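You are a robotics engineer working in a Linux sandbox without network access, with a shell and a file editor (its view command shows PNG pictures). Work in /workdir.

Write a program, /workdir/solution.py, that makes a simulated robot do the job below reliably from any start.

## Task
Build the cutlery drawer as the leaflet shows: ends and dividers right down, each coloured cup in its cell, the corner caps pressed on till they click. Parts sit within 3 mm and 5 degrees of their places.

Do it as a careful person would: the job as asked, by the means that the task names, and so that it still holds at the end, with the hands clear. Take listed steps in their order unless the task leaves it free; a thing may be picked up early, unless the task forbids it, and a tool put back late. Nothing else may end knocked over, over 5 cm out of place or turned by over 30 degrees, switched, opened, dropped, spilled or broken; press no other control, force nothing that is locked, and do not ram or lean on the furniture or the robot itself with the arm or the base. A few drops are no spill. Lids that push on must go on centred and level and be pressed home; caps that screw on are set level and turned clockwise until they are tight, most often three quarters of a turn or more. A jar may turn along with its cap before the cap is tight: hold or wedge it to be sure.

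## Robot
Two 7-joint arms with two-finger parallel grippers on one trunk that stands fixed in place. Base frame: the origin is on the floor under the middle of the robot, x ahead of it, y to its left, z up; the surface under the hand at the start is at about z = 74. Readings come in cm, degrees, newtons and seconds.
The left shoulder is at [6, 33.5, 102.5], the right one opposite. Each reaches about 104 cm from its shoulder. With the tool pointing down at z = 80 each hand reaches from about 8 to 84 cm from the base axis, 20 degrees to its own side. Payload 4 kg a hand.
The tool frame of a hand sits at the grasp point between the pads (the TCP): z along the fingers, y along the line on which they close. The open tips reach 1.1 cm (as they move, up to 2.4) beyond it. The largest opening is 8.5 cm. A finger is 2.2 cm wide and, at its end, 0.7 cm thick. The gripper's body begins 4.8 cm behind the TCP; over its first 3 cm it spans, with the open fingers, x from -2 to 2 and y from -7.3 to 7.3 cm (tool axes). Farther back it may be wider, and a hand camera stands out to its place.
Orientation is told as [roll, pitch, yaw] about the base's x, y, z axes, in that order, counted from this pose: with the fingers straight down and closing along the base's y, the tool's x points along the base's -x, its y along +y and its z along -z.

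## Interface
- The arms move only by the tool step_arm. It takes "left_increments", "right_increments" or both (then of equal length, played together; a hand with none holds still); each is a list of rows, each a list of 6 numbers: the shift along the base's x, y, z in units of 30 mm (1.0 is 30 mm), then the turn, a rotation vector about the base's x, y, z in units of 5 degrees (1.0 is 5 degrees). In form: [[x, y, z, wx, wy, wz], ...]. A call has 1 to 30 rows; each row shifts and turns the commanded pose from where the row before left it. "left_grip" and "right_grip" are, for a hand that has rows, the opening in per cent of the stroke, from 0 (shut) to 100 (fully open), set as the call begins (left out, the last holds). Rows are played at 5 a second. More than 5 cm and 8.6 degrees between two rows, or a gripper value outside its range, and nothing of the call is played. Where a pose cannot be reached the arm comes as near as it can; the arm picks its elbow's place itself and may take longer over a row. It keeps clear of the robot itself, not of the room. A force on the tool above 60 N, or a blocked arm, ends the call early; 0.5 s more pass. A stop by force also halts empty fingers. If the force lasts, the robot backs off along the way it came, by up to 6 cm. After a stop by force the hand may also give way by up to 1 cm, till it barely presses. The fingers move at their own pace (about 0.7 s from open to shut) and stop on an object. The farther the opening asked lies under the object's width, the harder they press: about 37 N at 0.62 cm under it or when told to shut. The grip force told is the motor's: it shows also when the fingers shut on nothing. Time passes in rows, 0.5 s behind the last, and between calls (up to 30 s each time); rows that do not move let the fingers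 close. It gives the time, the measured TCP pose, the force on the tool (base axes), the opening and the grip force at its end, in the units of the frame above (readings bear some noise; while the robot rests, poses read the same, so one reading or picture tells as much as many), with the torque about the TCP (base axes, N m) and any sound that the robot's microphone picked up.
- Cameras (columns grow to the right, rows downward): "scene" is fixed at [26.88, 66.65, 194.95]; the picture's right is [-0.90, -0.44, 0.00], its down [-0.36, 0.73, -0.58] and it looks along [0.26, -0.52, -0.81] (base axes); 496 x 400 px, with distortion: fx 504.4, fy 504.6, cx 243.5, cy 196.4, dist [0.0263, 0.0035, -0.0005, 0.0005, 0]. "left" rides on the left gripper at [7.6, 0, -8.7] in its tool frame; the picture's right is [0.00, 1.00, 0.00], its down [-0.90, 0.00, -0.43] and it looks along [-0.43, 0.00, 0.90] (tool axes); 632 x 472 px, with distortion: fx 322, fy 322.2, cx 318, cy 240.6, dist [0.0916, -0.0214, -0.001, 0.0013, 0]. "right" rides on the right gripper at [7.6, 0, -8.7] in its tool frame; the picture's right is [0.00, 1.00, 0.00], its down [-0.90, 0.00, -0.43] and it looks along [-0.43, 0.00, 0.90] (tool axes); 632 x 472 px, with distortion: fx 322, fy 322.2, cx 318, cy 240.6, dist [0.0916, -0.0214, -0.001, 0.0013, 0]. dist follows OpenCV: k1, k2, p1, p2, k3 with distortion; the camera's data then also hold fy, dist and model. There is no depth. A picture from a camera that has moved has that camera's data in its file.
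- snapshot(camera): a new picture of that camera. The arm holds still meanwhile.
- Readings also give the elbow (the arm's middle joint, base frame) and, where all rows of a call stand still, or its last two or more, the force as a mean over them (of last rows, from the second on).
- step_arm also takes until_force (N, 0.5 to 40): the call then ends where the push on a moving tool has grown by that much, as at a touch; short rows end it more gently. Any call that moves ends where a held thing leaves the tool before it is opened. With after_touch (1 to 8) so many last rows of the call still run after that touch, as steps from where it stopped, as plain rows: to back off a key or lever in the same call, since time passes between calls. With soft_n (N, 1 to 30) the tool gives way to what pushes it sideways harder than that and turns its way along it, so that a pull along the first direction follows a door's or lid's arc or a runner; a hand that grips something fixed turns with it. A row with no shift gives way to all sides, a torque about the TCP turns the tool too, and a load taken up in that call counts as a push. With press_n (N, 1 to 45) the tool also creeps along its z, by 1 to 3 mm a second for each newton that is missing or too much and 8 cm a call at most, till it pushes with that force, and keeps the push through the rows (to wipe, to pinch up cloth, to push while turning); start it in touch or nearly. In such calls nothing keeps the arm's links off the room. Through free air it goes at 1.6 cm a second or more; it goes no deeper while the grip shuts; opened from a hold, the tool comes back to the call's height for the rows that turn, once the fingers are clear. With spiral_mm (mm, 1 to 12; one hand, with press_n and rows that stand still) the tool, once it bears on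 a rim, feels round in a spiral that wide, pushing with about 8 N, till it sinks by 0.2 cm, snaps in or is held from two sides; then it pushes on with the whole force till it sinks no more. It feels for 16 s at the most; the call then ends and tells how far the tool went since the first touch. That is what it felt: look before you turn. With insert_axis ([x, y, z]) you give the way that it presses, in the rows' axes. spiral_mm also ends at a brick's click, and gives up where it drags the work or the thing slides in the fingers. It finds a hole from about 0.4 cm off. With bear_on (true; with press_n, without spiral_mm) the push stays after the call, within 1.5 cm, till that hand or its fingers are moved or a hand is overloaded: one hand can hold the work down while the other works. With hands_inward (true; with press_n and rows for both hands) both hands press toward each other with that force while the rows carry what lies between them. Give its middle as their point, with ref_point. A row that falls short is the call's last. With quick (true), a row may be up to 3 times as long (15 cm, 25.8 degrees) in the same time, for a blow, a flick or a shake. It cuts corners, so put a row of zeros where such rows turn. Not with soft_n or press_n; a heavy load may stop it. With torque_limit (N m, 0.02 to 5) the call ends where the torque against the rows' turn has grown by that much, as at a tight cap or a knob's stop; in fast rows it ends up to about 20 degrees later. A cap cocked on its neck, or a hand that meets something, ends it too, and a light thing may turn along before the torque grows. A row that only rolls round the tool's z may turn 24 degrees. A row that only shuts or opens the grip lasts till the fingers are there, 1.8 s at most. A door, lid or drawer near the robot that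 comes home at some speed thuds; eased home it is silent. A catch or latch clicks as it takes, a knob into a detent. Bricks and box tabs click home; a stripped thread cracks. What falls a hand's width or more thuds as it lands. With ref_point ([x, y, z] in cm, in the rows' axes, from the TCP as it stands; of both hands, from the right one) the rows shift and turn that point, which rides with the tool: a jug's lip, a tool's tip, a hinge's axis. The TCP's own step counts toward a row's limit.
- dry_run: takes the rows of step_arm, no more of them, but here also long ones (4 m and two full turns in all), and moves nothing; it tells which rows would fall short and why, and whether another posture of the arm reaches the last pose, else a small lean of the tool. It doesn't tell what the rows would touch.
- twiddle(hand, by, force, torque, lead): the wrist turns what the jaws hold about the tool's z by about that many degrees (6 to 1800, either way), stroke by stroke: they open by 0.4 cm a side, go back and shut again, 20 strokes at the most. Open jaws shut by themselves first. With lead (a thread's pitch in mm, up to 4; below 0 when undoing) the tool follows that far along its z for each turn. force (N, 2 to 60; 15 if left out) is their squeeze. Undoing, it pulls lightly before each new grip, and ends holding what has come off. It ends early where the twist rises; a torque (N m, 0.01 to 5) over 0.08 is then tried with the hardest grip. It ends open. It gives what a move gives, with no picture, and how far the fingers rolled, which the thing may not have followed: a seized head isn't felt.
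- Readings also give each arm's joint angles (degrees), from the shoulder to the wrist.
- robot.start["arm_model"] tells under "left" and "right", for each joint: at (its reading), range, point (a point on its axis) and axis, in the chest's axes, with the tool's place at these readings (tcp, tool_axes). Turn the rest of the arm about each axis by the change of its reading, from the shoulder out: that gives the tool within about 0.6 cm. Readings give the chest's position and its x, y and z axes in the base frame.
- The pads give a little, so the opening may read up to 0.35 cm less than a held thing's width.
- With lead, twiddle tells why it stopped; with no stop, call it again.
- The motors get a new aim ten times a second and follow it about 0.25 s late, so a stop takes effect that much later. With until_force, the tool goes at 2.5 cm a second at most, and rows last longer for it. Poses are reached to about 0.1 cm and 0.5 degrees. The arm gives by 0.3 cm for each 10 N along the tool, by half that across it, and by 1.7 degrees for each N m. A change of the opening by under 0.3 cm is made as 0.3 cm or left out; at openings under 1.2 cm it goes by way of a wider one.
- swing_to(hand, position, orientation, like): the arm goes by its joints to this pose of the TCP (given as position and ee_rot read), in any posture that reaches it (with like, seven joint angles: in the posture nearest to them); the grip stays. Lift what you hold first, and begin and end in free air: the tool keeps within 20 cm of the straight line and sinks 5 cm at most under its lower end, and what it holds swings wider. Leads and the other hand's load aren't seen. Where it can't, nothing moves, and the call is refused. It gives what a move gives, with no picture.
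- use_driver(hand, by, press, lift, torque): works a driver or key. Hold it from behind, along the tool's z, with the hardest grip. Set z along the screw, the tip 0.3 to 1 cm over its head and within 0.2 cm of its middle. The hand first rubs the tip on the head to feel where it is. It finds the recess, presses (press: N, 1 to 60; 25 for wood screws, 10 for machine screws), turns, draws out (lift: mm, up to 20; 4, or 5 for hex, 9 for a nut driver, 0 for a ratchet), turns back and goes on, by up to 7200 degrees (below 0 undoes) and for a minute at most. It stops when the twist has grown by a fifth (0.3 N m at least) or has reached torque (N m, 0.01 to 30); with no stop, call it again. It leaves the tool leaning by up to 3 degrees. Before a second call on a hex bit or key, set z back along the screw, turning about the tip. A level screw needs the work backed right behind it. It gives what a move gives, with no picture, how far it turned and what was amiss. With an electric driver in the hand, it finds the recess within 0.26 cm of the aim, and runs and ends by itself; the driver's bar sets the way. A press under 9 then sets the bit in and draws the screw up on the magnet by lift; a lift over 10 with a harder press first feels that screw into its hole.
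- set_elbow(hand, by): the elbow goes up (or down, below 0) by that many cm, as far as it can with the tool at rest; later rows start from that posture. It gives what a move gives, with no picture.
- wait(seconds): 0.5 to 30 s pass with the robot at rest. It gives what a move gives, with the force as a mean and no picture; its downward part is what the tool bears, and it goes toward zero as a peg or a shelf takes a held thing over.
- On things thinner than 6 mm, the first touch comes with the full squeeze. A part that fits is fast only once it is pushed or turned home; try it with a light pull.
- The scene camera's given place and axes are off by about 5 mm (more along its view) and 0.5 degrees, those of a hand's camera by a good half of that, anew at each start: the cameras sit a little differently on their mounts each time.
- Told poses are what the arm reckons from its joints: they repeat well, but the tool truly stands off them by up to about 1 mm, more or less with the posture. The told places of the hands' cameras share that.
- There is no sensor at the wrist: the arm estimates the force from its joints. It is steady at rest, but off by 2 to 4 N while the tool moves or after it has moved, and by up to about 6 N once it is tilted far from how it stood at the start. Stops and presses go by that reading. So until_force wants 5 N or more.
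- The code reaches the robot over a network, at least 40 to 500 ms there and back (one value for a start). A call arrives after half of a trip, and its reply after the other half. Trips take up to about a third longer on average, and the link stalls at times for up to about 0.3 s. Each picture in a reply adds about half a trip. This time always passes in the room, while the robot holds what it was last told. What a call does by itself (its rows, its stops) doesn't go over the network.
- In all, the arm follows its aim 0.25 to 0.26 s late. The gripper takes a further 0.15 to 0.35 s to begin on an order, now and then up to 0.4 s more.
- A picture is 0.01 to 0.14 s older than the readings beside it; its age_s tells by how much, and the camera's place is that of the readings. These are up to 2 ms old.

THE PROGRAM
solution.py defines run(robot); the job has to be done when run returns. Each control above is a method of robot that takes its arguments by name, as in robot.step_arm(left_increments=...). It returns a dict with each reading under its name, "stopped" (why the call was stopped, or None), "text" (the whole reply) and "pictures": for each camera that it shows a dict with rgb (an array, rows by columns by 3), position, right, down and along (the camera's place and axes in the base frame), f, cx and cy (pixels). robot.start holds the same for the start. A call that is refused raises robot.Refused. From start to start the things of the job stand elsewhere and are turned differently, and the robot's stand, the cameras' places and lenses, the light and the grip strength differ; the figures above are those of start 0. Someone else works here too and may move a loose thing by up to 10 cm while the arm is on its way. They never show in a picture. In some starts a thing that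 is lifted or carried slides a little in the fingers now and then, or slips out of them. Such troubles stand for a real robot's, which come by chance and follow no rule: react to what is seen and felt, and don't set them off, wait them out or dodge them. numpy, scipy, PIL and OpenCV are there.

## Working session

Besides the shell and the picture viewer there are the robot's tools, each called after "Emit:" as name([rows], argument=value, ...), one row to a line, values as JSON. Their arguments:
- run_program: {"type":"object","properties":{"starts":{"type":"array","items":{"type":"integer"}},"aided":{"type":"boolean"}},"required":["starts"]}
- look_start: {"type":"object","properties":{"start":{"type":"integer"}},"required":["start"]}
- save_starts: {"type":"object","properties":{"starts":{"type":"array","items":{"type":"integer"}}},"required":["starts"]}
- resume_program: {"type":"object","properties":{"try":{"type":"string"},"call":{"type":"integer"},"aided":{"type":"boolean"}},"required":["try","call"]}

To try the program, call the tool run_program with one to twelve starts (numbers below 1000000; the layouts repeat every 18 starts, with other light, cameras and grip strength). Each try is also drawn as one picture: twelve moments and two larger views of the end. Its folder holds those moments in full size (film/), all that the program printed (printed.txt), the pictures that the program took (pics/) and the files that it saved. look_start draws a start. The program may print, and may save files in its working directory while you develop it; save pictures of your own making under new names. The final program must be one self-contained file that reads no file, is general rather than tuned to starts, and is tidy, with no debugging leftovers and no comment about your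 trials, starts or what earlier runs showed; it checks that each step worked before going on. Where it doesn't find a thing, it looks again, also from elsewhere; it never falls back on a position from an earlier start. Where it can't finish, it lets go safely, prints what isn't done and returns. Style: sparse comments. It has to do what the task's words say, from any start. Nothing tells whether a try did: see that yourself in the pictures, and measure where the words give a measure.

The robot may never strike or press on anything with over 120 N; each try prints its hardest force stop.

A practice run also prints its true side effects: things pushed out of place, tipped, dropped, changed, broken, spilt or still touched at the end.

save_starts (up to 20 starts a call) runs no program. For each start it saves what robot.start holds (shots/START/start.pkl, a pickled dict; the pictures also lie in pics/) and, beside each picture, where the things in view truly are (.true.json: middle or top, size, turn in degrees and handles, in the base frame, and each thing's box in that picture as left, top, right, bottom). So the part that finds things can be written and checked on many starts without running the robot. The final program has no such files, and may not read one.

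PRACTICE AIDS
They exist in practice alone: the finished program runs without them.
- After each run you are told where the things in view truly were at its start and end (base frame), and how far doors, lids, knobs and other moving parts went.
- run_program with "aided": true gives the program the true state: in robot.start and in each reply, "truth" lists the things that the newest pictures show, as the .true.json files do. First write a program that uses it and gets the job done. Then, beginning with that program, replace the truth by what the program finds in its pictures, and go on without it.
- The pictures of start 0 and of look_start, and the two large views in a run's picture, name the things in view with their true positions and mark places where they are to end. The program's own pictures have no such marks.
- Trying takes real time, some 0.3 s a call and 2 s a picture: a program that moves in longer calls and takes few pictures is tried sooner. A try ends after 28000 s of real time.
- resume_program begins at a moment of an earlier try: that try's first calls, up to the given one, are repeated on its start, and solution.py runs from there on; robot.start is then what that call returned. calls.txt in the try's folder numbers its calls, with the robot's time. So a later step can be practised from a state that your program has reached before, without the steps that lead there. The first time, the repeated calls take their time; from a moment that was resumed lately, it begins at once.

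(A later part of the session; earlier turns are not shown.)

```bash
cd /workdir/dev; sed -n 26,95p src/d_find.py; cat dbghead.py
```

```text
def learn_table(views):
    spots = np.stack(np.meshgrid(np.arange(42, 85, 1.5), np.arange(-50, 45, 1.5), TABLE), -1).reshape(-1, 3)
    for camera in {view.camera for view in views}:
        samples = [view.sample(view.tones, spots) for view in views if view.camera is camera]
        camera.table_tone = np.median(np.vstack([tones[inside] for tones, inside in samples]), 0)


def resting(thing, roll, support=0.0):
    """The thing rolled about its length and laid on something that high."""
    T = turn(y=roll) if thing.kind in ("back", "front") else turn(x=roll)
    low = apply(T, np.r_[thing.shape.skin, thing.shape.points])[:, 2].min()
    return shift(z=TABLE + support - low) @ T


def tumbles(thing, supports):
    """The ways in which a thing may lie after a fall."""
    rolls = {"front": (0, 90, -58, -127, 20, -20, 55, -90, 180), "cup": (0, 90, 180), "cap": (0, 90, 180)}
    return [resting(thing, roll, support) for roll in rolls.get(thing.kind, range(0, 180, 30)) for support in supports]


def cast(views, paint, grid, known):
    """The edges and the colour that the views agree on in a level grid, less those of the known things."""
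    total, weight = np.zeros(grid.shape, np.float32), np.zeros(grid.shape[:2], np.float32)
    for view in views:
        logs, inside = view.sample(view.logs, grid)
        inside = cv2.erode(inside.astype(np.float32), np.ones((3, 3)))
        total[..., :2] += edge_field(logs, 0.04) * inside[..., None]
        total[::2, ::2, 2] += painted(view, paint, grid[::2, ::2])[0] * inside[::2, ::2] * 4
        weight += inside
    field = cv2.GaussianBlur(total / (np.maximum(weight, 1.5) + 0.5)[..., None], (0, 0), 1.1)[::2, ::2].copy()
    for thing in known:
        hollow = thing.kind in ("shell", "front", "long stand", "short stand")
        for box in thing.shape.boxes if hollow else [np.c_[thing.shape.lo, thing.shape.hi]]:
            corners = apply(thing.T, list(itertools.product(*box))) - grid[0, 0]
            if corners[:, 2].max() > -0.3 + hollow * 0.6 and corners[:, 2].min() < 0:
                footprint = np.round(corners[:, :2] / CELL).astype(np.int32)
                cv2.fillConvexPoly(field, cv2.convexHull(footprint), (0, 0, 0))
    return field


def from_above(thing, rest):
    """The level edges, their directions and the coloured spots that show from above."""
    shape, eye = thing.shape, apply(inv(rest), Z * 1000)
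    level = (np.abs(shape.dirs @ rest[2, :3]) < 0.3) & ((shape.normals @ rest[2, :3]).max(1) > 0.4) & (shape.weights > 0.35)
    level &= ~shape.hides(shape.points, eye, -0.03)
    spots = DABS[thing.kind][~shape.hides(DABS[thing.kind], eye, -0.03)]
    spots = spots[~SOLIDS[thing.kind].hides(spots + rest[2, :3] * 0.05, eye, 0.01)]
    return apply(rest, shape.points[level]), shape.dirs[level] @ rest[:3, :3].T, apply(rest, spots)


def proposals(views, thing, rests, known, area, count):
    """The poses, level like one of the rests, whose outline and colour the views agree on best."""
    xs, ys = np.arange(*area[0], CELL / 2), np.arange(*area[1], CELL / 2)
    fields, found = {}, []
    for rest in rests:
        points, dirs, spots = from_above(thing, rest)
        centre = apply(rest, thing.shape.middle) * (1, 1, 0)
        radius = np.linalg.norm((np.r_[points, spots] - centre)[:, :2], axis=1).max()
        half, top = int(radius / CELL) + 2, round(np.r_[points, spots][:, 2].max() * 4) / 4
        best, best_yaw = np.full((len(ys[::2]), len(xs[::2])), -9.0, np.float32), np.zeros((len(ys[::2]), len(xs[::2])))
        for yaw in np.arange(0, 360 if thing.kind == "front" and tilt_of(rest) else 180, min(45, np.degrees(0.7 / radius))):
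            R = rot(Z * yaw)
            twice = 2 * np.arctan2(*(dirs @ R.T)[:, 1::-1].T)
            score = np.zeros_like(best)
            for layer, at, values in ((0, points, np.cos(twice)), (1, points, np.sin(twice)), (2, spots, np.full(len(spots), 0.4))):
                levels = top - np.round((top - at[:, 2]) / 1.5) * 1.5
                cells = np.round((at - centre) @ R.T / CELL + half).astype(int)[:, 1::-1]
                for level in np.unique(levels):
                    if level not in fields:
import pickle, time
np.set_printoptions(precision=2, suppress=True, linewidth=200)
def dbg(*a):
    with open('log.txt', 'a') as f: print(*[round(float(x), 2) if isinstance(x, (float, np.floating)) else x for x in a], file=f)
DEBUG = False
STATES = []
MARKS = []
def freeze(things):
    sh = [t for t in things if t.kind == 'shell']
    return [dict(name=t.name, kind=t.kind, paint=t.paint, T=t.T, lost=t.lost, seat=t.seat, rider=bool(sh) and t in sh[0].riders) for t in things]
def dump(arm):
    STATES.append(dict(hand=arm.hand, things=freeze(arm.things), error=arm.camera.error, tone=arm.camera.table_tone, width=arm.width, mate=(arm.mate.T, arm.mate.width),
                       load=arm.things.index(arm.load) if arm.load else None, hold=arm.hold))
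    pickle.dump((STATES, MARKS), open('state.pkl', 'wb'))
def checkpoint(b, step):
    MARKS.append(dict(step=[s is step for s in b.steps].index(True), things=freeze(b.things), cams=[(a.camera.error, a.camera.table_tone) for a in b.arms], spots=b.table, clock=b.arms[0].clock))
    pickle.dump((STATES, MARKS), open('state.pkl', 'wb'))
    dbg('==', len(MARKS) - 1, step.name, 'clock', b.arms[0].clock, 'cpu', round(time.process_time()))
```

```bash
cd /workdir/dev; cat src/e_arms.py
```

```text
# ---------------------------------------------------------------- the arms

SHOULDER = {"left": np.array([6.0, 33.5, 102.5]), "right": np.array([6.0, -33.5, 102.5])}
SIDE = {"left": 1, "right": -1}
UPPER_ARM, FOREARM, WRIST, STRETCH, STOOP, OPEN = 42.08, 31.43, 30.95, 72.6, 9.0, 8.5
PARKING = np.array([31, 70, 100])
HAND_BALLS = np.array([(0, 3, -1, 3), (0, -3, -1, 3), (0, 3, -6, 4), (0, -3, -6, 4), (0, 0, -11, 5.5), (7.5, 0, -10, 4),
                       (-5, 0, -10, 3.5), (0, 0, -18, 5.5), (6, 0, -16, 4.5), (0, 0, -25, 5.5), (0, 0, -31, 6.5)])
# extra height, a bow toward the robot, and whether the tool stands upright on the way
DETOURS = ((0, 0, 0), (0, 0, 1), (4, 0, 0), (0, 10, 0), (4, 8, 1), (9, 0, 0), (5, 10, 0), (9, 0, 1), (15, 0, 0), (11, 12, 1),
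           (5, 22, 0), (5, 22, 1), (21, 8, 0), (17, 20, 1))


class Trouble(Exception):
    pass


def tool_pose(p, twist=0.0, swing=(0, 0, 0)):
    return pose(p, rot(swing) @ rot(Z * twist) @ DOWN)


def twist_and_swing(T):
    axis = np.array([T[1, 2], -T[0, 2], 0.0])
    swing = axis / max(norm(axis), 1e-9) * np.degrees(np.arccos(np.clip(-T[2, 2], -1, 1)))
    return yaw_of(rot(-swing) @ T[:3, :3] @ DOWN), swing


def viewing(target, heading, elevation, distance, roll=0.0, pan=0.0):
    """The tool pose whose camera has the target just clear of the fingers."""
    R = rot(Z * heading) @ rot(Y * (elevation - 64.5)) @ DOWN @ MOUNT[:3, :3] @ rot(Z * roll)
    return pose(np.asarray(target) + distance * (0.17 * R[:, 1] - R[:, 2]), R @ rot(Y * pan)) @ inv(MOUNT)


def posture(hand, T):
    """With the elbow up: the shoulder-wrist distance, the wrist's bend, its roll from the stop, and the elbow."""
    span = T[..., :3, 3] - WRIST * T[..., :3, 2] - SHOULDER[hand]
    length = np.linalg.norm(span, axis=-1, keepdims=True)
    along = np.clip((UPPER_ARM ** 2 - FOREARM ** 2 + length ** 2) / (2 * length), 0, UPPER_ARM - 0.1)
    elbow = span * along / length + unit(Z - span * span[..., 2:] / length ** 2) * np.sqrt(UPPER_ARM ** 2 - along ** 2)
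    x, y, z = np.einsum("...i,...ij->j...", unit(elbow - span), T[..., :3, :3])
    return length[..., 0], np.degrees(np.arctan2(np.hypot(x, y), -z)), np.degrees(np.arctan2(y, x)) % 360, SHOULDER[hand] + elbow


def reach_limits(height):
    """How near and how far the wrist may be at that height over the shoulder; nearer, the upper arm tips over."""
    return STOOP + np.sqrt(np.maximum(FOREARM ** 2 - (UPPER_ARM - 1 - height) ** 2, 0)), np.sqrt(np.maximum(STRETCH ** 2 - height ** 2, 0))


def strain(hand, T):
    """How awkward poses are for an arm; infinite where they are out of reach."""
    length, bend, roll, _ = posture(hand, T)
    span = T[..., :3, 3] - WRIST * T[..., :3, 2] - SHOULDER[hand]
    cramp = reach_limits(span[..., 2])[0] - np.linalg.norm(span[..., :2], axis=-1)
    spare = 180 - abs(roll - 180)
    excesses = ((length - 68) / 3, (35 - bend) / 12, (70 - spare) / 35, (cramp + 2) / 4)
    cost = sum(np.maximum(0, excess) ** 2 for excess in excesses)
    return np.where((26 < length) & (length < STRETCH) & (cramp < 6) & (10 < bend) & (bend < 112) & (spare > 16), cost, np.inf)


def within_reach(hand, T):
    span = T[:3, 3] - WRIST * T[:3, 2] - SHOULDER[hand]
    near, far = reach_limits(span[2])
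    return shift(*unit(span[:2]) * (np.clip(norm(span[:2]), near, far - 0.01) - norm(span[:2]))) @ T


def balls(hand, T, elbow=None):
    """An arm as spheres: x, y, z and radius."""
    elbow = posture(hand, T)[3] if elbow is None else elbow
    links = np.r_[np.linspace(T[:3, 3] - WRIST * T[:3, 2], elbow, 5)[1:], np.linspace(elbow, SHOULDER[hand], 5)[1:]]
    return np.r_[np.c_[apply(T, HAND_BALLS[:, :3]), HAND_BALLS[:, 3]], np.c_[links, np.full(len(links), 6.0)]]


def ball_gap(A, B):
    return (np.linalg.norm(A[:, None, :3] - B[:, :3], axis=2) - A[:, 3:] - B[:, 3]).min()


def clearance(points, things, most=3.0):
    """The least distance of the points from the things, if under `most`."""
    for thing in things:
        shape, corners = thing.shape, apply(thing.T, thing.shape.corners)
        near = points[points[:, 2] < corners[:, 2].max() + most]
        near = apply(inv(thing.T), near[((near > corners.min(0) - most) & (near < corners.max(0) + most)).all(1)])
        near = near[((near > shape.lo - most) & (near < shape.hi + most)).all(1)]
        if len(near):
            most = min(most, shape.distance(near).min())
        if most <= 0:
            break
    return most


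def cells(points):
    """Where points lie on a map of the table, a centimetre to the cell."""
    return tuple(np.clip(np.round(points[..., axis] + 100).astype(int), 0, 229) for axis in (0, 1))


def terrain(things):
    heights = np.full((230, 230), TABLE, np.float32)
    for thing in things:
        points = apply(thing.T, thing.shape.skin)
        np.maximum.at(heights, cells(points), points[:, 2])
    return heights


def arched(heights):
    """The lowest arch over the heights."""
    steps = np.arange(len(heights))
    piers = [0]
    while piers[-1] < steps[-1]:
        at = piers[-1]
        piers.append(at + 1 + np.argmax((heights[at + 1:] - heights[at]) / (steps[at + 1:] - at)))
    return np.interp(steps, piers, heights[piers])


def between(A, B, step, angle=8.0):
    change = gap(A, B)
    count = int(max(norm(change[:3]) / step, norm(change[3:]) / angle)) + 1
    return [moved(A, change * (i + 1) / count) for i in range(count)]


def rows_of(poses):
    return [(gap(A, B) / (3, 3, 3, 5, 5, 5)).tolist() for A, B in zip(poses, poses[1:])]


class Arm:
    """One arm, its camera and what it holds. Every move starts from the measured pose."""

    def __init__(self, robot, hand, things):
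        self.robot, self.hand, self.things = robot, hand, things
        self.camera, self.mate, self.last_view, self.heard = Camera(), None, None, ""
        self.load, self.grasp, self.hold, self.squeezed = None, None, None, OPEN
        self.read(robot.start)

    def read(self, reply):
        hand = self.hand
        turned = Rotation.from_euler("xyz", reply[hand + "_ee_rot"], degrees=True).as_matrix()
        self.put(pose(reply[hand + "_position"], turned @ DOWN))
        self.width = reply[hand + "_width"]
        self.force = np.array(reply[hand + "_contact_force"])
        self.roll = 180 - SIDE[hand] * reply[hand + "_joint angles"][6]
        self.elbow = np.array(reply[hand + "_elbow"])
        self.heard += str(reply.get("heard", ""))
        self.clock, self.joints = reply["clock"], np.array(reply[hand + "_joint angles"])  # dbg

    def put(self, T):
        self.T = T
        if self.load:
            self.load.T = T @ inv(self.hold)

    @contextlib.contextmanager
    def supposed_at(self, T):
        before = self.T
        self.put(T)
        try:
            yield
        finally:
            self.put(before)

    def slack(self):
        """How far the load may have shifted and turned in the fingers."""
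        if self.load.kind == "cap":
            return self.load.loosened((0.05, 0.05, 0.3, 1.0, 1.0, 0.1))
        return self.load.loosened((0.3, 0.08, 0.3, 0.6, 2.2, 0.6), self.T[:3, :3])

    def take(self, thing, grasp):
        self.load, self.grasp, self.hold = thing, grasp, grasp.T

    def drop(self):
        """Notes that the load has gone from the fingers."""
        thing, self.load = self.load, None
        thing.lost = True
        dbg("    dropped at", thing.T[:3, 3])  # dbg
        raise Trouble(f"the {thing.name} slipped out")

    def play(self, poses, width=None, **options):
        """Runs through the poses; tells whether something stopped the arm."""
        rows = rows_of([self.T] + poses)
        if width is not None:
            options[self.hand + "_grip"] = float(np.clip(width / OPEN * 100, 0, 100))
        for first in range(0, len(rows), 30):
            try:
                reply = self.robot.step_arm(**{self.hand + "_increments": rows[first:first + 30]}, **options)
            except self.robot.Refused as refusal:
                raise Trouble(f"a move was refused: {refusal}") from None
            self.read(reply)
            self.mate.read(reply)
            if reply["stopped"] or "heard" in reply: dbg("   ", self.hand, reply["clock"], str(reply["stopped"]).replace("the force on the tool changed by as much as was asked; the commanded pose now lies on the row's line, as far along as the tool got", "force")[:170], reply.get("heard", ""), self.force, self.width)  # dbg
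            for arm in (self, self.mate):
                if arm.load and (arm.width < arm.squeezed - 0.3 or arm is self and "left the tool" in str(reply["stopped"])):
                    arm.drop()
            if reply["stopped"]:
                return True
            if norm(gap(self.T, poses[min(first + 30, len(rows)) - 1])[:3]) > 3:
                dbg("    short", [l for l in reply["text"].split("\n") if "row" in l], reply[self.hand + "_joint angles"])  # dbg
                return True
        return False

    def line(self, goal, step=2.0, rest=1, **options):
        return self.play(between(self.T, goal, step) + [goal] * rest, **options)

    def grip(self, width):
        self.play([self.T] * 2, width)
        self.squeezed = self.width

    def look(self):
        picture = self.robot.snapshot(camera=self.hand)["pictures"][self.hand]
        view = View(picture, self.camera, self.width)
        view.blockers = [(hand_shape(round(self.mate.width, 1)), self.mate.T, 0.3)]
        if self.last_view and norm(gap(self.last_view.tool, view.tool)) < 0.3:
            view.error = self.last_view.error
        self.last_view = view
        self.put(view.tool)
        dump(self)  # dbg
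        return view

    def imagine(self, T):
        view = copy.copy(self.last_view)
        view.tool, view.error, view.width = T, np.zeros(6), self.width if self.load else OPEN
        view.blockers = [(hand_shape(round(self.mate.width, 1)), self.mate.T, 0.3)]
        return view

    def obstacles(self):
        return [t for t in self.things if t is not self.load and not t.lost]

    def apart(self, poses):
        """How near the arm and its load come to the other arm."""
        mate = balls(self.mate.hand, self.mate.T, self.mate.elbow)
        load = apply(inv(self.hold), self.load.shape.skin[::20]) if self.load else np.zeros((1, 3))
        return min(ball_gap(np.r_[balls(self.hand, T), np.c_[apply(T, load), np.zeros(len(load))]], mate) for T in poses)

    def skin(self, width):
        """Points on the hand and its load, in the tool's axes."""
        hand = hand_shape(round(width, 1)).skin
        return np.r_[hand, apply(inv(self.hold), self.load.shape.skin[::2])] if self.load else hand

    def room(self, poses, width):
        """How near the hand and its load come to the things and the table."""
        skin = self.skin(width)
        points = np.vstack([apply(T, skin) for T in poses])
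        return min(clearance(points, self.obstacles()), points[:, 2].min() - TABLE)

    def can_follow(self, poses):
        some = poses[::-1][::len(poses) // 30 + 1][::-1]
        try:
            return "short" not in self.robot.dry_run(**{self.hand + "_increments": rows_of([self.T] + some)})["text"]
        except self.robot.Refused:
            return False

    def route(self, goal, width):
        """Up, across and down, a load as low as is safe, with the wrist turning the way its stop allows."""
        (twist, swing), (last_twist, last_swing) = twist_and_swing(self.T), twist_and_swing(goal)
        spin = last_twist - twist
        spin += 360 * round((posture(self.hand, goal)[2] - self.roll - spin) / 360)
        start, end, skin = self.T[:3, 3], goal[:3, 3], self.skin(width)
        near_things = min(self.room([self.T], width), self.room([goal], width), 1.3) - 0.3
        near_mate = min(self.apart([self.T, goal]) - 0.3, 3)
        floor = cv2.dilate(terrain(self.obstacles()), cv2.getStructuringElement(cv2.MORPH_ELLIPSE, (7, 7)))
        floor = floor + 1.8 if self.load else np.maximum(floor + 2.5, TABLE + 9)
        pace, twirl = (2.2, 4.4) if self.load else (4.4, 8.0)
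        for lift, inward, upright in DETOURS:
            turning = abs(spin) + (norm(swing) + norm(last_swing) if upright else norm(last_swing - swing))
            count = int(max((norm(end - start) + 2 * inward) / pace, turning / twirl)) + 2
            across = [within_reach(self.hand, tool_pose(start + (end - start) * s - X * inward * np.sin(np.pi * s), twist + spin * s,
                                                        (swing + (last_swing - swing) * s) * (1 - upright * np.sin(np.pi * s))))
                      for s in np.linspace(0, 1, count + 1)]
            lifts = arched(np.array([max(lift, (floor[cells(p)] - p[:, 2]).max()) for p in (apply(T, skin) for T in across)]))
            across = [within_reach(self.hand, raised(T, height)) for T, height in zip(across, lifts)]
            up, down = between(self.T, across[0], min(pace, 3)), between(across[-1], goal, min(pace, 3))
            across = [T for A, B in zip(across, across[1:]) for T in between(A, B, 4.8, 8.5)]
            path = up + up[-1:] * int(lifts[0] > 0.5) + across + across[-1:] * int(lifts[-1] > 0.5) + down
            if self.apart(path) > near_mate and self.room(path, width) > near_things:
                if self.can_follow(path):
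                    return path
                dbg("    cannot follow", self.hand, lift, inward, upright)  # dbg
        return None

    def follow(self, path, width=None):
        """Goes along a route; tells whether the hand got there."""
        stopped = self.play(path + path[-1:], width)
        if stopped and not self.load:
            self.line(self.T @ shift(z=-2))
        miss = gap(self.T, path[-1])
        if norm(self.elbow - posture(self.hand, self.T)[3]) > 18 or self.joints[1] < 5: dbg("    elbow off", self.hand, self.clock, self.elbow, posture(self.hand, self.T)[3], self.joints, self.T[:3, 3])  # dbg
        if norm(miss[:3]) > 1.0 or norm(miss[3:]) > 3: dbg("    travel miss", self.hand, miss, self.roll, posture(self.hand, path[-1])[:3])  # dbg
        return not stopped and norm(miss[:3]) < 1.0 and norm(miss[3:]) < 3

    def visit(self, goal):
        """Tries once to get the open hand to a pose."""
        path = strain(self.hand, goal) < np.inf and self.apart([goal]) > 3 and self.room([goal], OPEN) > 2 and self.route(goal, OPEN)
        return bool(path) and self.follow(path, OPEN)

    def travel(self, goal, width=None):
        for _ in range(3):
            if not self.mate.load and self.apart([goal]) < 4:
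                self.mate.park()
            path = self.route(goal, max(self.width, width or 0))
            if path and self.follow(path, width):
                return
            if not path and not self.mate.load and not self.mate.parked():
                self.mate.park()
            elif not path and not self.parked() and not self.load:
                self.park()
            elif not path:
                break
        raise Trouble(f"the {self.hand} hand has no free way")

    def parked(self):
        return norm(self.T[:3, 3] - PARKING * (1, SIDE[self.hand], 1)) < 2

    def park(self):
        """Takes an empty hand out of the way."""
        for _ in range(3):
            if not self.parked() and not self.load:
                goal = tool_pose(PARKING * (1, SIDE[self.hand], 1), 45 * SIDE[self.hand] + np.clip(self.roll, 70, 290))
                back = between(self.T, self.T @ shift(z=-6), 3)
                path = self.route(goal, self.width) or self.apart(back) > min(1, self.apart([self.T]) - 0.3) and back
                if path:
                    self.follow(path)
```

```bash
cd /workdir/dev; cat src/f_plan.py
```

```text
# ---------------------------------------------------------------- planning

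# an edge to grip: a point on it, the way out, the line on which the fingers close, and what is tried there
Edge = collections.namedtuple("Edge", "point out closing width depths alongs leans")
Grasp = collections.namedtuple("Grasp", "cost T width depth seats")
Move = collections.namedtuple("Move", "cost arm grasp start end goal onward", defaults=[None] * 6)
SPREAD, NEAR = (0, 6.4, -6.4), (0, 3.2, -3.2)


def plate_edges(normal, thickness, height, alongs):
    return ([Edge(Z * height, Z, normal, thickness, (3.4,), alongs, 45), Edge(Z * 0, -Z, normal, thickness, (3.4,), SPREAD, 18)]
            + [Edge((out * thickness + Z * height) / 2, out, Z, height, (thickness - 0.07,), SPREAD, 18) for out in (normal, -normal)])


# the first edge of each part is the one by which it is set in
EDGES = {"back": plate_edges(X, 1.2, 6.7, SPREAD), "cross": plate_edges(Y, 0.6, 5.5, SPREAD),
         "long": plate_edges(Y, 0.6, 5.5, (0, 2, -3, -6.4, 8.7, -10)),
         "front": [Edge((-2.3, 0, 9.2), Z, X, 1.6, (2.25,), NEAR, 45), Edge((-1.25, 0, 0), -Z, X, 3.7, (3.0,), NEAR, 18),
                   Edge((0.6, 0, 3.35), X, Z, 6.7, (1.6,), NEAR, 18), Edge((-6.1, 0, 5.0), -X, Z, 0.8, (2.0,), (0,), 18)],
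         "cup": [Edge(Z * 6.6, Z, Y, 5.6, (1.8,), (0,), 45)], "cap": [Edge(Z * 1.3, Z, Y, 2.1, (1.1, 0.75), (0,), 36)]}
# parts that can be gripped from all round: the width, and how far the fingertips go past the middle
ROUND = {"cup": (5.5, (0.6,)), "cap": (2.1, (0.7, 0.38, 0.0))}
CAP_ROLLS = (0, 9, -9, 18, -18, 27, -27)
CUP_DROP, LET_GO, SLACKS = 2.2, 0.9, (2.2, 1.5, 0.8)
REGRIP, HANDOVER = 3.0, 9.0
AIR = np.array([pose(spot, R) for R in Rotation.random(700, 0).as_matrix() for spot in itertools.product((44, 54), (-12, 0, 12), (90, 99))])


def alike(thing, T):
    """The poses in which a thing looks the same."""
    count = {"cross": 2, "cup": 4, "cap": 36}.get(thing.kind, 1)
    return [T @ turn(z=360 * i / count) for i in range(count)]


@functools.lru_cache(None)
def grasps(kind):
    """Tool poses in a part's axes, leaning about the line on which the fingers close."""
    found = []
    for rank, e in enumerate(EDGES[kind]):
        frame = pose(e.point, np.stack([np.cross(e.closing, e.out), e.closing, e.out], 1))
        twists = (0,) if kind in ROUND else (0, 180)
        for twist, along, depth, lean in itertools.product(twists, e.alongs, e.depths, range(-e.leans, e.leans + 1, 9)):
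            slope = np.radians(lean)
            tip = shift(along - 0.5 * depth * np.tan(slope), 0, 1.1 * abs(np.sin(slope)) - depth)
            T = frame @ tip @ pose(R=rot(Y * lean) @ rot(Z * twist) @ DOWN) @ shift(z=-tip_reach(e.width))
            cost = (lean / (12 if rank else 25)) ** 2 + 0.4 * abs(along) + e.depths[0] - depth
            found.append(Grasp(cost, T, e.width, depth, rank == 0))
    if kind in ROUND:
        shape, (width, pasts) = SHAPES[kind], ROUND[kind]
        for angle, past in itertools.product(range(0, 360, 15), pasts):
            T = pose(shape.middle, rot(Y * angle) @ DOWN) @ shift(z=past - tip_reach(width))
            found.append(Grasp(1 + 2 * (pasts[0] - past), T, width, shape.hi.max() / 2 + past + 1, False))
    return found


def release_poses(thing, seat):
    """Where the fingers may let a part go for it to end on its seat, with a cost for each."""
    if thing.kind == "cap":
        return [((roll / 9) ** 2, raised(T, 0.1 + 0.017 * abs(roll)) @ turn(x=roll)) for T in alike(thing, seat) for roll in CAP_ROLLS]
    return [(0, raised(T, CUP_DROP * (thing.kind == "cup"))) for T in alike(thing, seat)]


def backed_off(tool, distance):
    """The tool drawn back off a thing: as nearly upward as its fingers allow."""
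    return pose(unit(Z - tool[:3, 1] * tool[2, 1]) * distance) @ tool


def effort(arm, tools, mishaps=()):
    """The cost of working at these poses, more where it has gone wrong before."""
    cost = (strain(arm.hand, tools) + strain(arm.hand, raised(tools, 8))) / 2 + 4 * tools[..., 2, 1] ** 2
    for T in mishaps:
        cost = cost + 3 * np.exp(-(((tools - T)[..., :3, :] / (0.6, 0.6, 0.6, 3)) ** 2).sum((-1, -2)))
    return cost


def above_table(tools, width):
    boxes = hand_shape(round(width, 1)).boxes
    up = tools[..., 2, :3]
    return tools[..., 2, 3] - TABLE + (up @ boxes.mean(2).T - np.abs(up) @ np.ptp(boxes, axis=2).T / 2).min(-1)


def fits_in(tool, widths, obstacles, margin=0.1):
    """Whether the hand has room at these openings and distances off the pose."""
    return all(clearance(apply(backed_off(tool, off), hand_shape(round(min(width, OPEN), 1)).skin), obstacles, 0.8) >= margin + off / 12
               for width, off in widths)


def opening(tool, grasp, obstacles):
    """The widest opening with which the fingers get round a thing, or None."""
    for width in np.minimum(np.add(grasp.width, SLACKS), OPEN):
        if fits_in(tool, ((grasp.width, 0), (width, 0), (width, 3)), obstacles) and above_table(tool, width) > 0:
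            return width
    return None


def blind(tool, obstacles):
    """Whether something hides the place of a grip from the hand's camera as it comes near."""
    spot, eye = apply(tool, [Z * 1.2]), apply(backed_off(tool, 3), MOUNT[:3, 3])
    return any(t.shape.hides(apply(inv(t.T), spot), apply(inv(t.T), eye), 0.0)[0] for t in obstacles)


def can_let_go(tool, grasp, obstacles):
    return fits_in(tool, ((grasp.width + LET_GO, 0.25), (grasp.width, 0), (grasp.width + LET_GO, 3)), obstacles)


def free_places(thing, table, obstacles):
    """Poses on the known part of the table that a part may be put down in, with a cost for each."""
    spots = np.argwhere(table[::4, ::4]) * 4.0 - 100
    room = cv2.distanceTransform((terrain(obstacles) < TABLE + 0.2).astype(np.uint8), cv2.DIST_L2, 3)
    places = []
    lying = round(tilt_of(thing.T) / 90) * 90
    for roll in {0, 90 * bool(lying), lying} if thing.kind in ROUND else {0}:
        yaws = range(0, 360, 20) if roll == 90 or thing.kind not in ROUND else (0, 30, 60)[:3 if thing.kind == "cup" else 1]
        for spot, rest in itertools.product(spots, [turn(z=yaw) @ resting(thing, roll) for yaw in yaws]):
            T = shift(*spot) @ rest
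            under = cells(apply(T, thing.shape.skin[::7]))
            free = room[under].min()
            if free > (3.5 if thing.kind in ROUND else 2.2) and table[under].mean() > 0.9:
                places.append((max(0, 6 - free) / 2 + norm(gap(T, thing.T)[:2]) / 40, T))
    return places


class Planner:
    """Finds the first move of the cheapest chain of grips that gets a part to one of its goals."""

    def __init__(self, arms, thing):
        self.thing, self.holder = thing, next((arm for arm in arms if arm.load is thing), None)
        self.obstacles = [t for t in arms[0].things if t is not thing and not t.lost]
        self.grips = [(arm, grasp) for arm in arms for grasp in grasps(thing.kind)]
        if self.holder:
            self.takes = [(np.inf, None)] * len(self.grips) + [(0, thing.T)]
            self.grips.append((self.holder, self.holder.grasp._replace(cost=0, T=self.holder.hold)))
        else:
            self.takes = [self.easiest(*grip, [(0, T) for T in alike(thing, thing.T)], True) for grip in self.grips]
        self.fees = np.array([grasp.cost for _, grasp in self.grips])
        self.first = self.fees + [cost for cost, _ in self.takes]
        self.meetings = {}

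    def costs(self, arm, grasp, poses, taking):
        tools = poses @ grasp.T
        clear = above_table(tools, grasp.width) > (0.02 if taking or self.thing.kind != "cap" else -0.3)
        return np.where(clear, effort(arm, tools, self.thing.mishaps), np.inf)

    def easiest(self, arm, grasp, places, taking):
        """The cheapest of the places at which the arm can take the part that way, or let it go."""
        costs = self.costs(arm, grasp, np.array([T for _, T in places]), taking) + [cost for cost, _ in places]
        best = (np.inf, None)
        for i in np.argsort(costs):
            if costs[i] >= best[0]:
                break
            tool = places[i][1] @ grasp.T
            width = opening(tool, grasp, self.obstacles) if taking else can_let_go(tool, grasp, self.obstacles)
            cost = costs[i]
            if taking and width:
                cost += 2 * max(0, min(OPEN, grasp.width + 1.5) - width) + 3 * blind(tool, self.obstacles)
            if width and cost < best[0]:
                best = (cost, places[i][1])
        return best

    def move(self, g, cost, end, goal, onward=None):
        return Move(cost, *self.grips[g], self.takes[g][1], end, goal, onward)

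    def put_away(self, table):
        cost, T = self.easiest(*self.grips[-1], free_places(self.thing, table, self.obstacles) or [(np.inf, np.eye(4))], False)
        return self.move(-1, cost, "table", T)

    def meeting(self, give, take):
        """Where in the air one grip can pass the part to the other, and the cost."""
        (giver, old), (taker, new) = self.grips[give], self.grips[take]
        hand = Thing("hand", "pads", old.T)
        hand.shape = hand_shape(round(min(old.width + 1.5, OPEN), 1))
        skin = hand_shape(round(new.width + SLACKS[0], 1)).skin
        if clearance(np.vstack([apply(new.T @ shift(z=-off), skin) for off in (0, 4)]), [hand], 1) < 0.9:
            return np.inf, None
        costs = self.aloft(give) + self.aloft(take)
        for i in np.argsort(costs)[:20]:
            tools = AIR[i] @ old.T, AIR[i] @ new.T
            points = np.r_[apply(AIR[i], self.thing.shape.skin), apply(tools[0], hand.shape.skin), apply(tools[1], skin)]
            ours, theirs = balls(giver.hand, tools[0]), balls(taker.hand, tools[1] @ shift(z=-10))
            if (costs[i] < np.inf and min(clearance(points, self.obstacles), points[:, 2].min() - TABLE) > 2.5
                    and ball_gap(ours, theirs) > 0.5 and ball_gap(ours[7:], balls(taker.hand, tools[1])[7:]) > 4
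                    and strain(taker.hand, tools[1] @ shift(z=-10)) < np.inf):
                return HANDOVER + costs[i], AIR[i]
        return np.inf, None

    @functools.lru_cache(None)
    def aloft(self, g):
        arm, grasp = self.grips[g]
        tools = AIR @ grasp.T
        slant = 1 + tools[:, 2, 2]
        return np.where(slant < 0.8, strain(arm.hand, tools) + 3 * slant ** 2 + (AIR[:, 2, 3] - TABLE) / 25, np.inf)

    def plan(self, goals, table):
        puts = [self.easiest(arm, grasp, goals, False) if grasp.seats else (np.inf, None) for arm, grasp in self.grips]
        last = np.array([cost for cost, _ in puts])
        g = np.argmin(self.first + last)
        direct = self.move(g, self.first[g] + last[g], "seat", puts[g][1])
        places = direct.cost > 6 and self.first.min() + last.min() < np.inf and free_places(self.thing, table, self.obstacles)
        if not places:
            return direct
        poses = np.array([alike(self.thing, T)[::3 if self.thing.kind == "cap" else 1] for _, T in places])
        lay, lift = (np.array([self.costs(*grip, poses, taking) for grip in self.grips]) for taking in (False, True))
        tolls = np.array([cost for cost, _ in places]) + REGRIP + 2 * (self.thing.kind in ("cross", "long"))
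        passes = self.passes()
        for _ in range(400):
            to_go, laying, lifting = last, lay.min(2), lift.min(2)
            for _ in range(3):
                onward = lifting + (self.fees + to_go)[:, None]
                by_table = laying + onward.min(0) + tolls
                to_go = np.minimum(last, by_table.min(1))
            by_air = passes + self.fees + to_go
            g = np.argmin(self.first + np.minimum(to_go, by_air.min(1)))
            total, take = self.first[g] + min(to_go[g], by_air[g].min()), np.argmin(by_air[g])
            if total >= direct.cost:
                break
            move, sound = None, True
            if by_air[g, take] < to_go[g]:
                if (g, take) not in self.meetings:
                    passes[g, take], self.meetings[g, take] = self.meeting(g, take)
                    continue
                move, g = self.move(g, total, "air", self.meetings[g, take], self.grips[take][1]), take
            for _ in range(3):
                if sound and to_go[g] < last[g]:
                    s = np.argmin(by_table[g])
                    h = np.argmin(onward[:, s])
                    a, b = np.argmin(lay[g, s]), np.argmin(lift[h, s])
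                    move = move or self.move(g, total, "table", poses[s, a])
                    if not can_let_go(poses[s, a] @ self.grips[g][1].T, self.grips[g][1], self.obstacles):
                        lay[g, s, a], sound = np.inf, False
                    if not opening(poses[s, b] @ self.grips[h][1].T, self.grips[h][1], self.obstacles):
                        lift[h, s, b], sound = np.inf, False
                    tolls[s] += not sound
                    g = h
            if sound and move:
                return move
        return direct

    def passes(self):
        """The least that passing the part from each grip to each other one may cost."""
        passes = np.full((len(self.grips),) * 2, np.inf)
        for give, take in itertools.product(np.flatnonzero(self.first < np.inf), range(len(self.grips) - bool(self.holder))):
            (giver, old), (taker, new) = self.grips[give], self.grips[take]
            if self.thing.kind not in ROUND and giver is not taker and new.seats and not old.seats and norm(gap(old.T, new.T)[:3]) > 5:
                passes[give, take] = HANDOVER + (self.aloft(give) + self.aloft(take)).min()
        return passes
```

```bash
cd /workdir/dev; sed -n 1,290p src/g_job.py
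```

```text
# ---------------------------------------------------------------- the job

AREA = ((18, 102), (-74, 66))
# target, heading, elevation and distance of the left hand's views; the right hand's are their mirror images
SURVEY = (((64, 12, 78), 15, 58, 44), ((54, 36, 76), 75, 66, 42), ((62, 30, 76), 180, 88, 43),
          ((42, 6, 75), -90, 80, 36), ((60, 12, 78), -90, 60, 44))
PARTS = [("front", "front")] + [(paint + " cup", paint) for paint in CUPS] + [("long divider", "long")] * 2 \
    + [("cross divider", "cross")] * 2 + [("back", "back")] + [("corner cap", "cap")] * 4
SEARCH = ((0, 62), (90, 58), (-90, 58), (180, 82), (45, 42), (-45, 42))
# sideways tries when a part catches on its way in
NUDGES = [(0, 0), (0, 0), (0.2, 0), (-0.2, 0), (0, 0.2), (0, -0.2), (0.38, 0), (-0.38, 0), (0, 0.38), (0, -0.38)]
VANTAGES = np.array([viewing((0, 0, 0), *way) for way in
                     np.random.default_rng(0).uniform((0, 22, 25, -45, -20), (360, 66, 50, 45, 20), (4000, 5))])
SEATED = 0.2
AT_SEAT = {False: (0.3, 0.3, 0.3, 2.0, 2.0, 2.0), True: (0.3, 0.3, 0.3, 2.0, 2.0, 0.1)}


class Step:
    def __init__(self, name, paint, seat):
        self.name, self.paint, self.seat, self.part = name, paint, seat, None
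        self.clicked, self.done = False, False


def steps_of(cups):
    return ([Step("the back", "back", shift(END_AT, 0, FLOOR) @ HALF_TURN), Step("the front", "front", shift(-END_AT, 0, FLOOR))]
            + [Step("a cross divider", "cross", shift(x, 0, FLOOR) @ turn(z=90)) for x in CROSS_AT[::-1]]
            + [Step("a long divider", "long", shift(0, y, FLOOR)) for y in (LONG_AT, -LONG_AT)]
            + [Step(f"the {paint} cup", paint, shift(15.1, y, FLOOR)) for paint, y in zip(cups, (6.4, 0, -6.4))]
            + [Step("a corner cap", "cap", shift(x, y, RIM)) for x in (PIN_X, -PIN_X) for y in (PIN_Y, -PIN_Y)])


def feet(thing):
    """The corners of the foot that goes into the seat."""
    if thing.kind == "cap":
        return np.zeros((1, 3))
    if thing.kind == "front":
        return np.array([(0, -9.65, 0), (0, 9.65, 0)])
    return thing.shape.corners[::2]


def press_spots(thing):
    """Where a fingertip may push a part down."""
    top = np.array(EDGES[thing.kind][0].point, float)
    if thing.kind == "cup":
        return [top + rot(Z * 90 * k) @ X * 2.67 for k in range(4)]
    return [top + np.cross(EDGES[thing.kind][0].closing, Z) * along for along in ((8.7, -8.7) if thing.kind == "long" else (1.5, -1.5))]


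def offset_from(thing, T):
    """How far the foot is above that pose, at most and at least, and how far beside it."""
    miss = apply(thing.T, feet(thing)) - apply(T, feet(thing))
    return miss[:, 2].max(), miss[:, 2].min(), np.linalg.norm(miss[:, :2], axis=1).max()


class Builder:
    def __init__(self, robot):
        self.things = []
        self.arms = [Arm(robot, hand, self.things) for hand in HANDS]
        self.arms[0].mate, self.arms[1].mate = self.arms[::-1]
        self.shell, self.steps, self.missing = None, [], []
        self.table = np.zeros((230, 230), np.uint8)

    def scene(self):
        return [t for t in self.things if not t.lost]

    def sweep(self, nudge=(0, 0, 0), swing=0):
        """Pictures of the whole table."""
        views = []
        for arm in self.arms:
            side = SIDE[arm.hand]
            arm.mate.park()
            for target, heading, elevation, distance in SURVEY:
                with contextlib.suppress(Trouble):
                    T = viewing(np.add(target, nudge) * (1, side, 1), (heading + swing) * side, elevation, distance)
                    arm.travel(within_reach(arm.hand, T), OPEN)
                    views.append(arm.look())
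        self.arms[1].park()
        return views

    def survey(self):
        self.shell = Thing("shell", "shell", None)
        leaflet = Thing("leaflet", "leaflet")
        parts = [Thing(name, "cup" if paint in CUPS else paint, None, paint=paint) for name, paint in PARTS]
        views, cups = [], None
        for nudge, swing in (((0, 0, 0), 0), ((-7, 6, 0), 25), ((4, -6, 0), -20)):
            views += self.sweep(nudge, swing)
            for view in views:
                if not view.camera.error.any():
                    find_pads(view)
                    fit([view], [], reaches=(3, 2), calibrate=True)
            learn_table(views)
            if not self.things and find(views, self.shell, [shift(z=TABLE)], [], AREA):
                fit(views, [self.shell], reaches=(4, 3, 2), calibrate=True)
                find_leaflet(views, leaflet, self.shell)
                self.things += [self.shell, leaflet]
            for part in parts:
                rest = shift(z=TABLE + 0.5 * (part.kind in ("long", "cross")))
                if self.things and part not in self.things and find(views, part, [rest], self.things, AREA):
                    self.things.append(part)
            cups = self.things and read_plan(views, leaflet, self.things)
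            if cups and all(part in self.things for part in parts):
                break
        if not cups:
            raise Trouble("the shell or the leaflet is not to be found")
        for kind, name in (("long", "long stand"), ("cross", "short stand")):
            dividers = [t for t in self.things if t.kind == kind]
            if dividers:
                self.things.append(Thing(name, name, None))
                find_stand(views, self.things[-1], dividers, self.things[:-1])
        fit(views, [t for t in self.things if t.kind in DABS], self.things, (3, 2, 2), calibrate=True)
        for t in self.things: dbg("found", t.name, t.T[:3, 3], yaw_of(t.T), evidence(views, t, self.things)[1])  # dbg
        dbg("cams", cups, [a.camera.error for a in self.arms])  # dbg
        corners = np.vstack([apply(t.T, t.shape.corners) for t in self.things if t is not leaflet])
        cv2.fillConvexPoly(self.table, cv2.convexHull(np.int32(np.c_[cells(corners)[::-1]])), 1)
        self.things += [part for part in parts if part not in self.things]
        self.steps = steps_of(cups)

    def watch(self, arm, thing, depth=0.0, skip=0):
        """Takes the arm's camera to where it best pins down a thing, also once the other hand has lowered it."""
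        mate, scene = arm.mate, self.scene()
        poses = pose(apply(thing.T, thing.shape.middle) - Z * depth / 2) @ VANTAGES
        taken = np.r_[balls(mate.hand, mate.T, mate.elbow), balls(mate.hand, raised(mate.T, -depth))]
        clear = (T for T in poses[strain(arm.hand, poses) < 3] if ball_gap(balls(arm.hand, T), taken) > 4.5)
        poses = [T for T in itertools.islice(clear, 110) if arm.room([T], OPEN) > 2.5]
        costs = np.array([strain(arm.hand, T) for T in poses])

        def doubts(what):
            own = insight(mate.imagine(mate.T), what, scene) if mate.load else 0
            return np.array([doubt(own + insight(arm.imagine(T), what, scene), what) for T in poses])

        for sunk in {0, depth}:
            with mate.supposed_at(raised(mate.T, -sunk)), mate.slack() if mate.load else thing.loosened(AT_SEAT[thing.kind == "cap"]):
                costs = costs + 4 * np.log(doubts(thing) + (doubts(self.shell) if sunk < depth else 0) + 0.01)
        if DEBUG: self.ranked = [(costs[i], poses[i]) for i in np.argsort(costs)]; return  # dbg
        return any(arm.visit(poses[i]) for i in np.argsort(costs)[skip:skip + 12])

    def known(self, thing):
        return [t for t in self.scene() if t is not thing and t not in thing.riders]

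    def search(self, thing):
        """Looks for a lost thing round where it last was, and then all over the table."""
        last, views, free = thing.T, [], [arm for arm in self.arms if not arm.load]

        def look_through(area, supports):
            rests = [shift(z=TABLE)] if thing is self.shell else tumbles(thing, supports)
            mark = find(views, thing, rests, self.known(thing), area, 12, thing is not self.shell) if len(views) > 1 else 0
            dbg("   search", len(STATES) - 1, len(views), thing.name, mark, *([apply(thing.T, thing.shape.middle), yaw_of(thing.T), tilt_of(thing.T)] if mark else []))  # dbg
            if mark and thing.kind == "back" and last is not None:
                thing.T = min((thing.T, flips(thing)[1]), key=lambda T: norm(gap(last, T)[3:]) + tilt_of(T))
            thing.T = thing.T if mark else last
            return mark

        if last is not None:
            centre = np.r_[apply(last, thing.shape.middle)[:2], TABLE + 2]
            for arm in sorted(free, key=lambda a: norm(SHOULDER[a.hand] - centre)):
                arm.mate.park()
                views += [arm.look() for way in SEARCH if arm.visit(within_reach(arm.hand, viewing(centre, *way, 37)))]
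                follow_knocks(views, self.known(thing), apply(shift(z=TABLE - last[2, 3]) @ last, thing.shape.skin[::9]))
                if look_through(centre[:2, None] + (-24, 24), (0, 1.5) if thing.kind not in ROUND else (0,)) > 0.75:
                    return
        if thing.lost and len(free) > 1:
            views += self.sweep(np.random.default_rng(len(thing.mishaps)).uniform(-5, 5, 3) * (1, 1, 0))
            look_through(AREA, (0, 1.5, 6.8))
        if thing.lost:
            thing.mishaps.append(np.eye(4))

    def confirm(self, views, thing, steady=True):
        before = thing.T
        if sum(len(outline(view, thing, self.scene())[0]) for view in views) < 12:
            return
        mark = track(views, thing, self.scene(), steady=steady)
        dbg("   seen", len(STATES) - 1, thing.name, thing.T[:3, 3], yaw_of(thing.T), mark)  # dbg
        if mark < ENOUGH.get(thing.kind, 0.5) - 0.1:
            thing.T, thing.lost = before, True
            raise Trouble(f"the {thing.name} is not where it was")

    def close_on(self, arm, thing, grasp):
        arm.grip(max(0, grasp.width - (0.45 if thing.kind == "cup" else 0.8)))
        dbg("   gripped", arm.width, grasp.width)  # dbg
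        if not -0.45 < arm.width - grasp.width < 0.3:
            raise Trouble(f"the grip on the {thing.name} failed")

    def pick(self, move, thing):
        arm, grasp = move.arm, move.grasp
        thing.T = move.start
        width = opening(thing.T @ grasp.T, grasp, self.known(thing))
        thing.mishaps.append(thing.T @ grasp.T)
        arm.mate.park()
        arm.travel(backed_off(thing.T @ grasp.T, 11), OPEN)
        self.confirm([arm.look()], thing)
        try:
            arm.play([arm.T] * 2 + between(arm.T, backed_off(thing.T @ grasp.T, max(grasp.depth, 1) + 1.2), 1.5), width, until_force=8)
            self.confirm([arm.look()], thing)
            tool = thing.T @ grasp.T
            above = backed_off(tool, grasp.depth + 0.8)
            arm.play(between(arm.T, above, 0.5) + between(above, tool, 0.45) + [tool], until_force=7)
            dbg("   round", gap(arm.T, tool))  # dbg
            if norm(gap(arm.T, tool)[:3]) > 0.35:
                raise Trouble(f"the fingers do not get round the {thing.name}")
            self.close_on(arm, thing, grasp)
        except Trouble:
            arm.grip(width)
            arm.line(backed_off(arm.T, grasp.depth + 2), 1.0)
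            thing.lost = True
            raise
        thing.mishaps.pop()
        arm.take(thing, grasp)
        arm.line(backed_off(arm.T, 2.5), 0.8)

    def measure(self, arm, watched, play=0.0):
        """Finds the load in the fingers, and the shell if it has that much play, as the holding arm reckons."""
        thing, views = arm.load, [arm.look()] + ([arm.mate.look()] if watched else [])
        views[-1].sway, views[0].sway = (0.1, 0.1), (0.005, 0.005)
        shell, scene, before = self.shell, self.scene(), thing.T
        if thing.kind == "cap":
            thing.T, frame, spans = arm.T @ inv(arm.grasp.T), pose(thing.T[:3, 3]), (0, 0, 1.0, 0, 0, 0)
        else:
            frame, spans = arm.T @ shift(z=1), (1.0, 0, 1.4, 0, 8, 0)
        with arm.slack(), shell.loosened((play, play, 0.1, 0.12, 0.12, 4 * play)):
            shell.T = standing(*shell.T[:2, 3], yaw_of(shell.T))
            if play > 0.5:
                self.confirm(views, shell, False)
            elif play:
                best_fit(views, [shell], scene)
            mark = track(views, thing, scene, frame, spans)
            best_fit(views, [thing] + [shell] * bool(play), scene)
        dbg("   in hand", mark, gap(before, thing.T), views[-1].error, shell.T[:3, 3])  # dbg
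        if mark < 0.35:
            thing.T = before
            if thing.kind != "cap":
                raise Trouble(f"the {thing.name} is not to be seen in the fingers")
        arm.hold = inv(thing.T) @ arm.T

    def set_in(self, arm, place):
        """Lowers the load to a pose in the shell's axes, stage by stage under both cameras."""
        thing, nudges, goal = arm.load, iter(NUDGES[1:]), place
        entry = (PIN_TOP if thing.kind == "cap" else RIM) - goal[2, 3]
        stages = {"cap": (-0.9,), "cup": (entry - 2, 0), "long": (entry - 0.9, 3.1, 1.6, -0.35)}.get(thing.kind, (entry - 0.9, 2.5, -0.35))
        stopped, guided, tolerance, was, balks = False, False, 0.11, np.inf, 0

        def aim(height):
            T = raised(self.shell.T @ goal, height)
            if guided:
                T[:2, 3] = thing.T[:2, 3] + np.clip(T[:2, 3] - thing.T[:2, 3], -0.1, 0.1)
            return T @ arm.hold

        arm.travel(aim(entry + 2.2))
        watched = self.watch(arm.mate, thing, entry + 1.6, 3 * len(thing.mishaps) - 3)
        for _ in range(26):
            # between its walls a part cannot be beside its place, whatever the little that shows of the shell says
            guided = thing.kind != "cap" and offset_from(thing, self.shell.T @ goal)[0] < entry - 0.5
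            self.measure(arm, watched, 0.1 if guided else 1.0)
            high, low, aside = offset_from(thing, self.shell.T @ goal)
            dbg("   at", high, low, aside, gap(thing.T, self.shell.T @ goal))  # dbg
            balked = high > was - 0.3
            balks += balked
            if guided and high < (0.35 if thing.kind == "cup" else 0.14) + 0.1 * (stopped or balked) and aside < 1.0:
                return
            if not fits_in(self.shell.T @ place @ arm.hold, ((arm.width, 0),), self.known(thing), -0.1):
                raise Trouble(f"the {thing.name} has slid too far in the fingers")
            if balks > 5:
                break
            outside = low > entry - 0.25 or thing.kind == "cap"
            if low < entry + 0.3 and (outside or aside > 0.6 + 0.4 * guided):
                arm.line(raised(arm.T, entry + 0.8 - low), 0.8)
                goal, guided = shift(*next(nudges, NUDGES[0])) @ place, False
                height = entry + 0.8
            elif outside and high < entry + 1.3 and aside < tolerance and high - low < 2 * tolerance:
                height = stages[0]
            elif outside:
                height, tolerance = entry + 0.8, tolerance + 0.025
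            elif balked or stopped and not guided or high - low > (0.9 if thing.kind == "long" else 0.5):
                height = high + 0.9
            else:
                height = next(h for h in stages if h < low - 0.6 or h == stages[-1])
            if posture(arm.hand, aim(height))[0] > STRETCH + 0.7:
                raise Trouble(f"the place of the {thing.name} is out of reach")
            if height > high - 0.2 or height > entry:
                stopped, was = arm.line(aim(height), 0.8, 2), np.inf
                continue
            was = high
            brink = aim(min(low, max(height + 0.9, 0.9 if thing.kind == "cap" else 0.4)))
            stopped = arm.play(between(arm.T, brink, 0.45) + between(brink, aim(height), 0.15) + [aim(height)],
                               until_force=12 if guided else 8)
            if thing.kind == "cap": dbg("   cap at", offset_from(thing, self.shell.T @ goal))  # dbg
            if thing.kind == "cap" and ("snap" in arm.heard or offset_from(thing, self.shell.T @ goal)[0] < 0.3):
                return
        raise Trouble(f"the {thing.name} does not go in")

    def let_go(self, arm):
```

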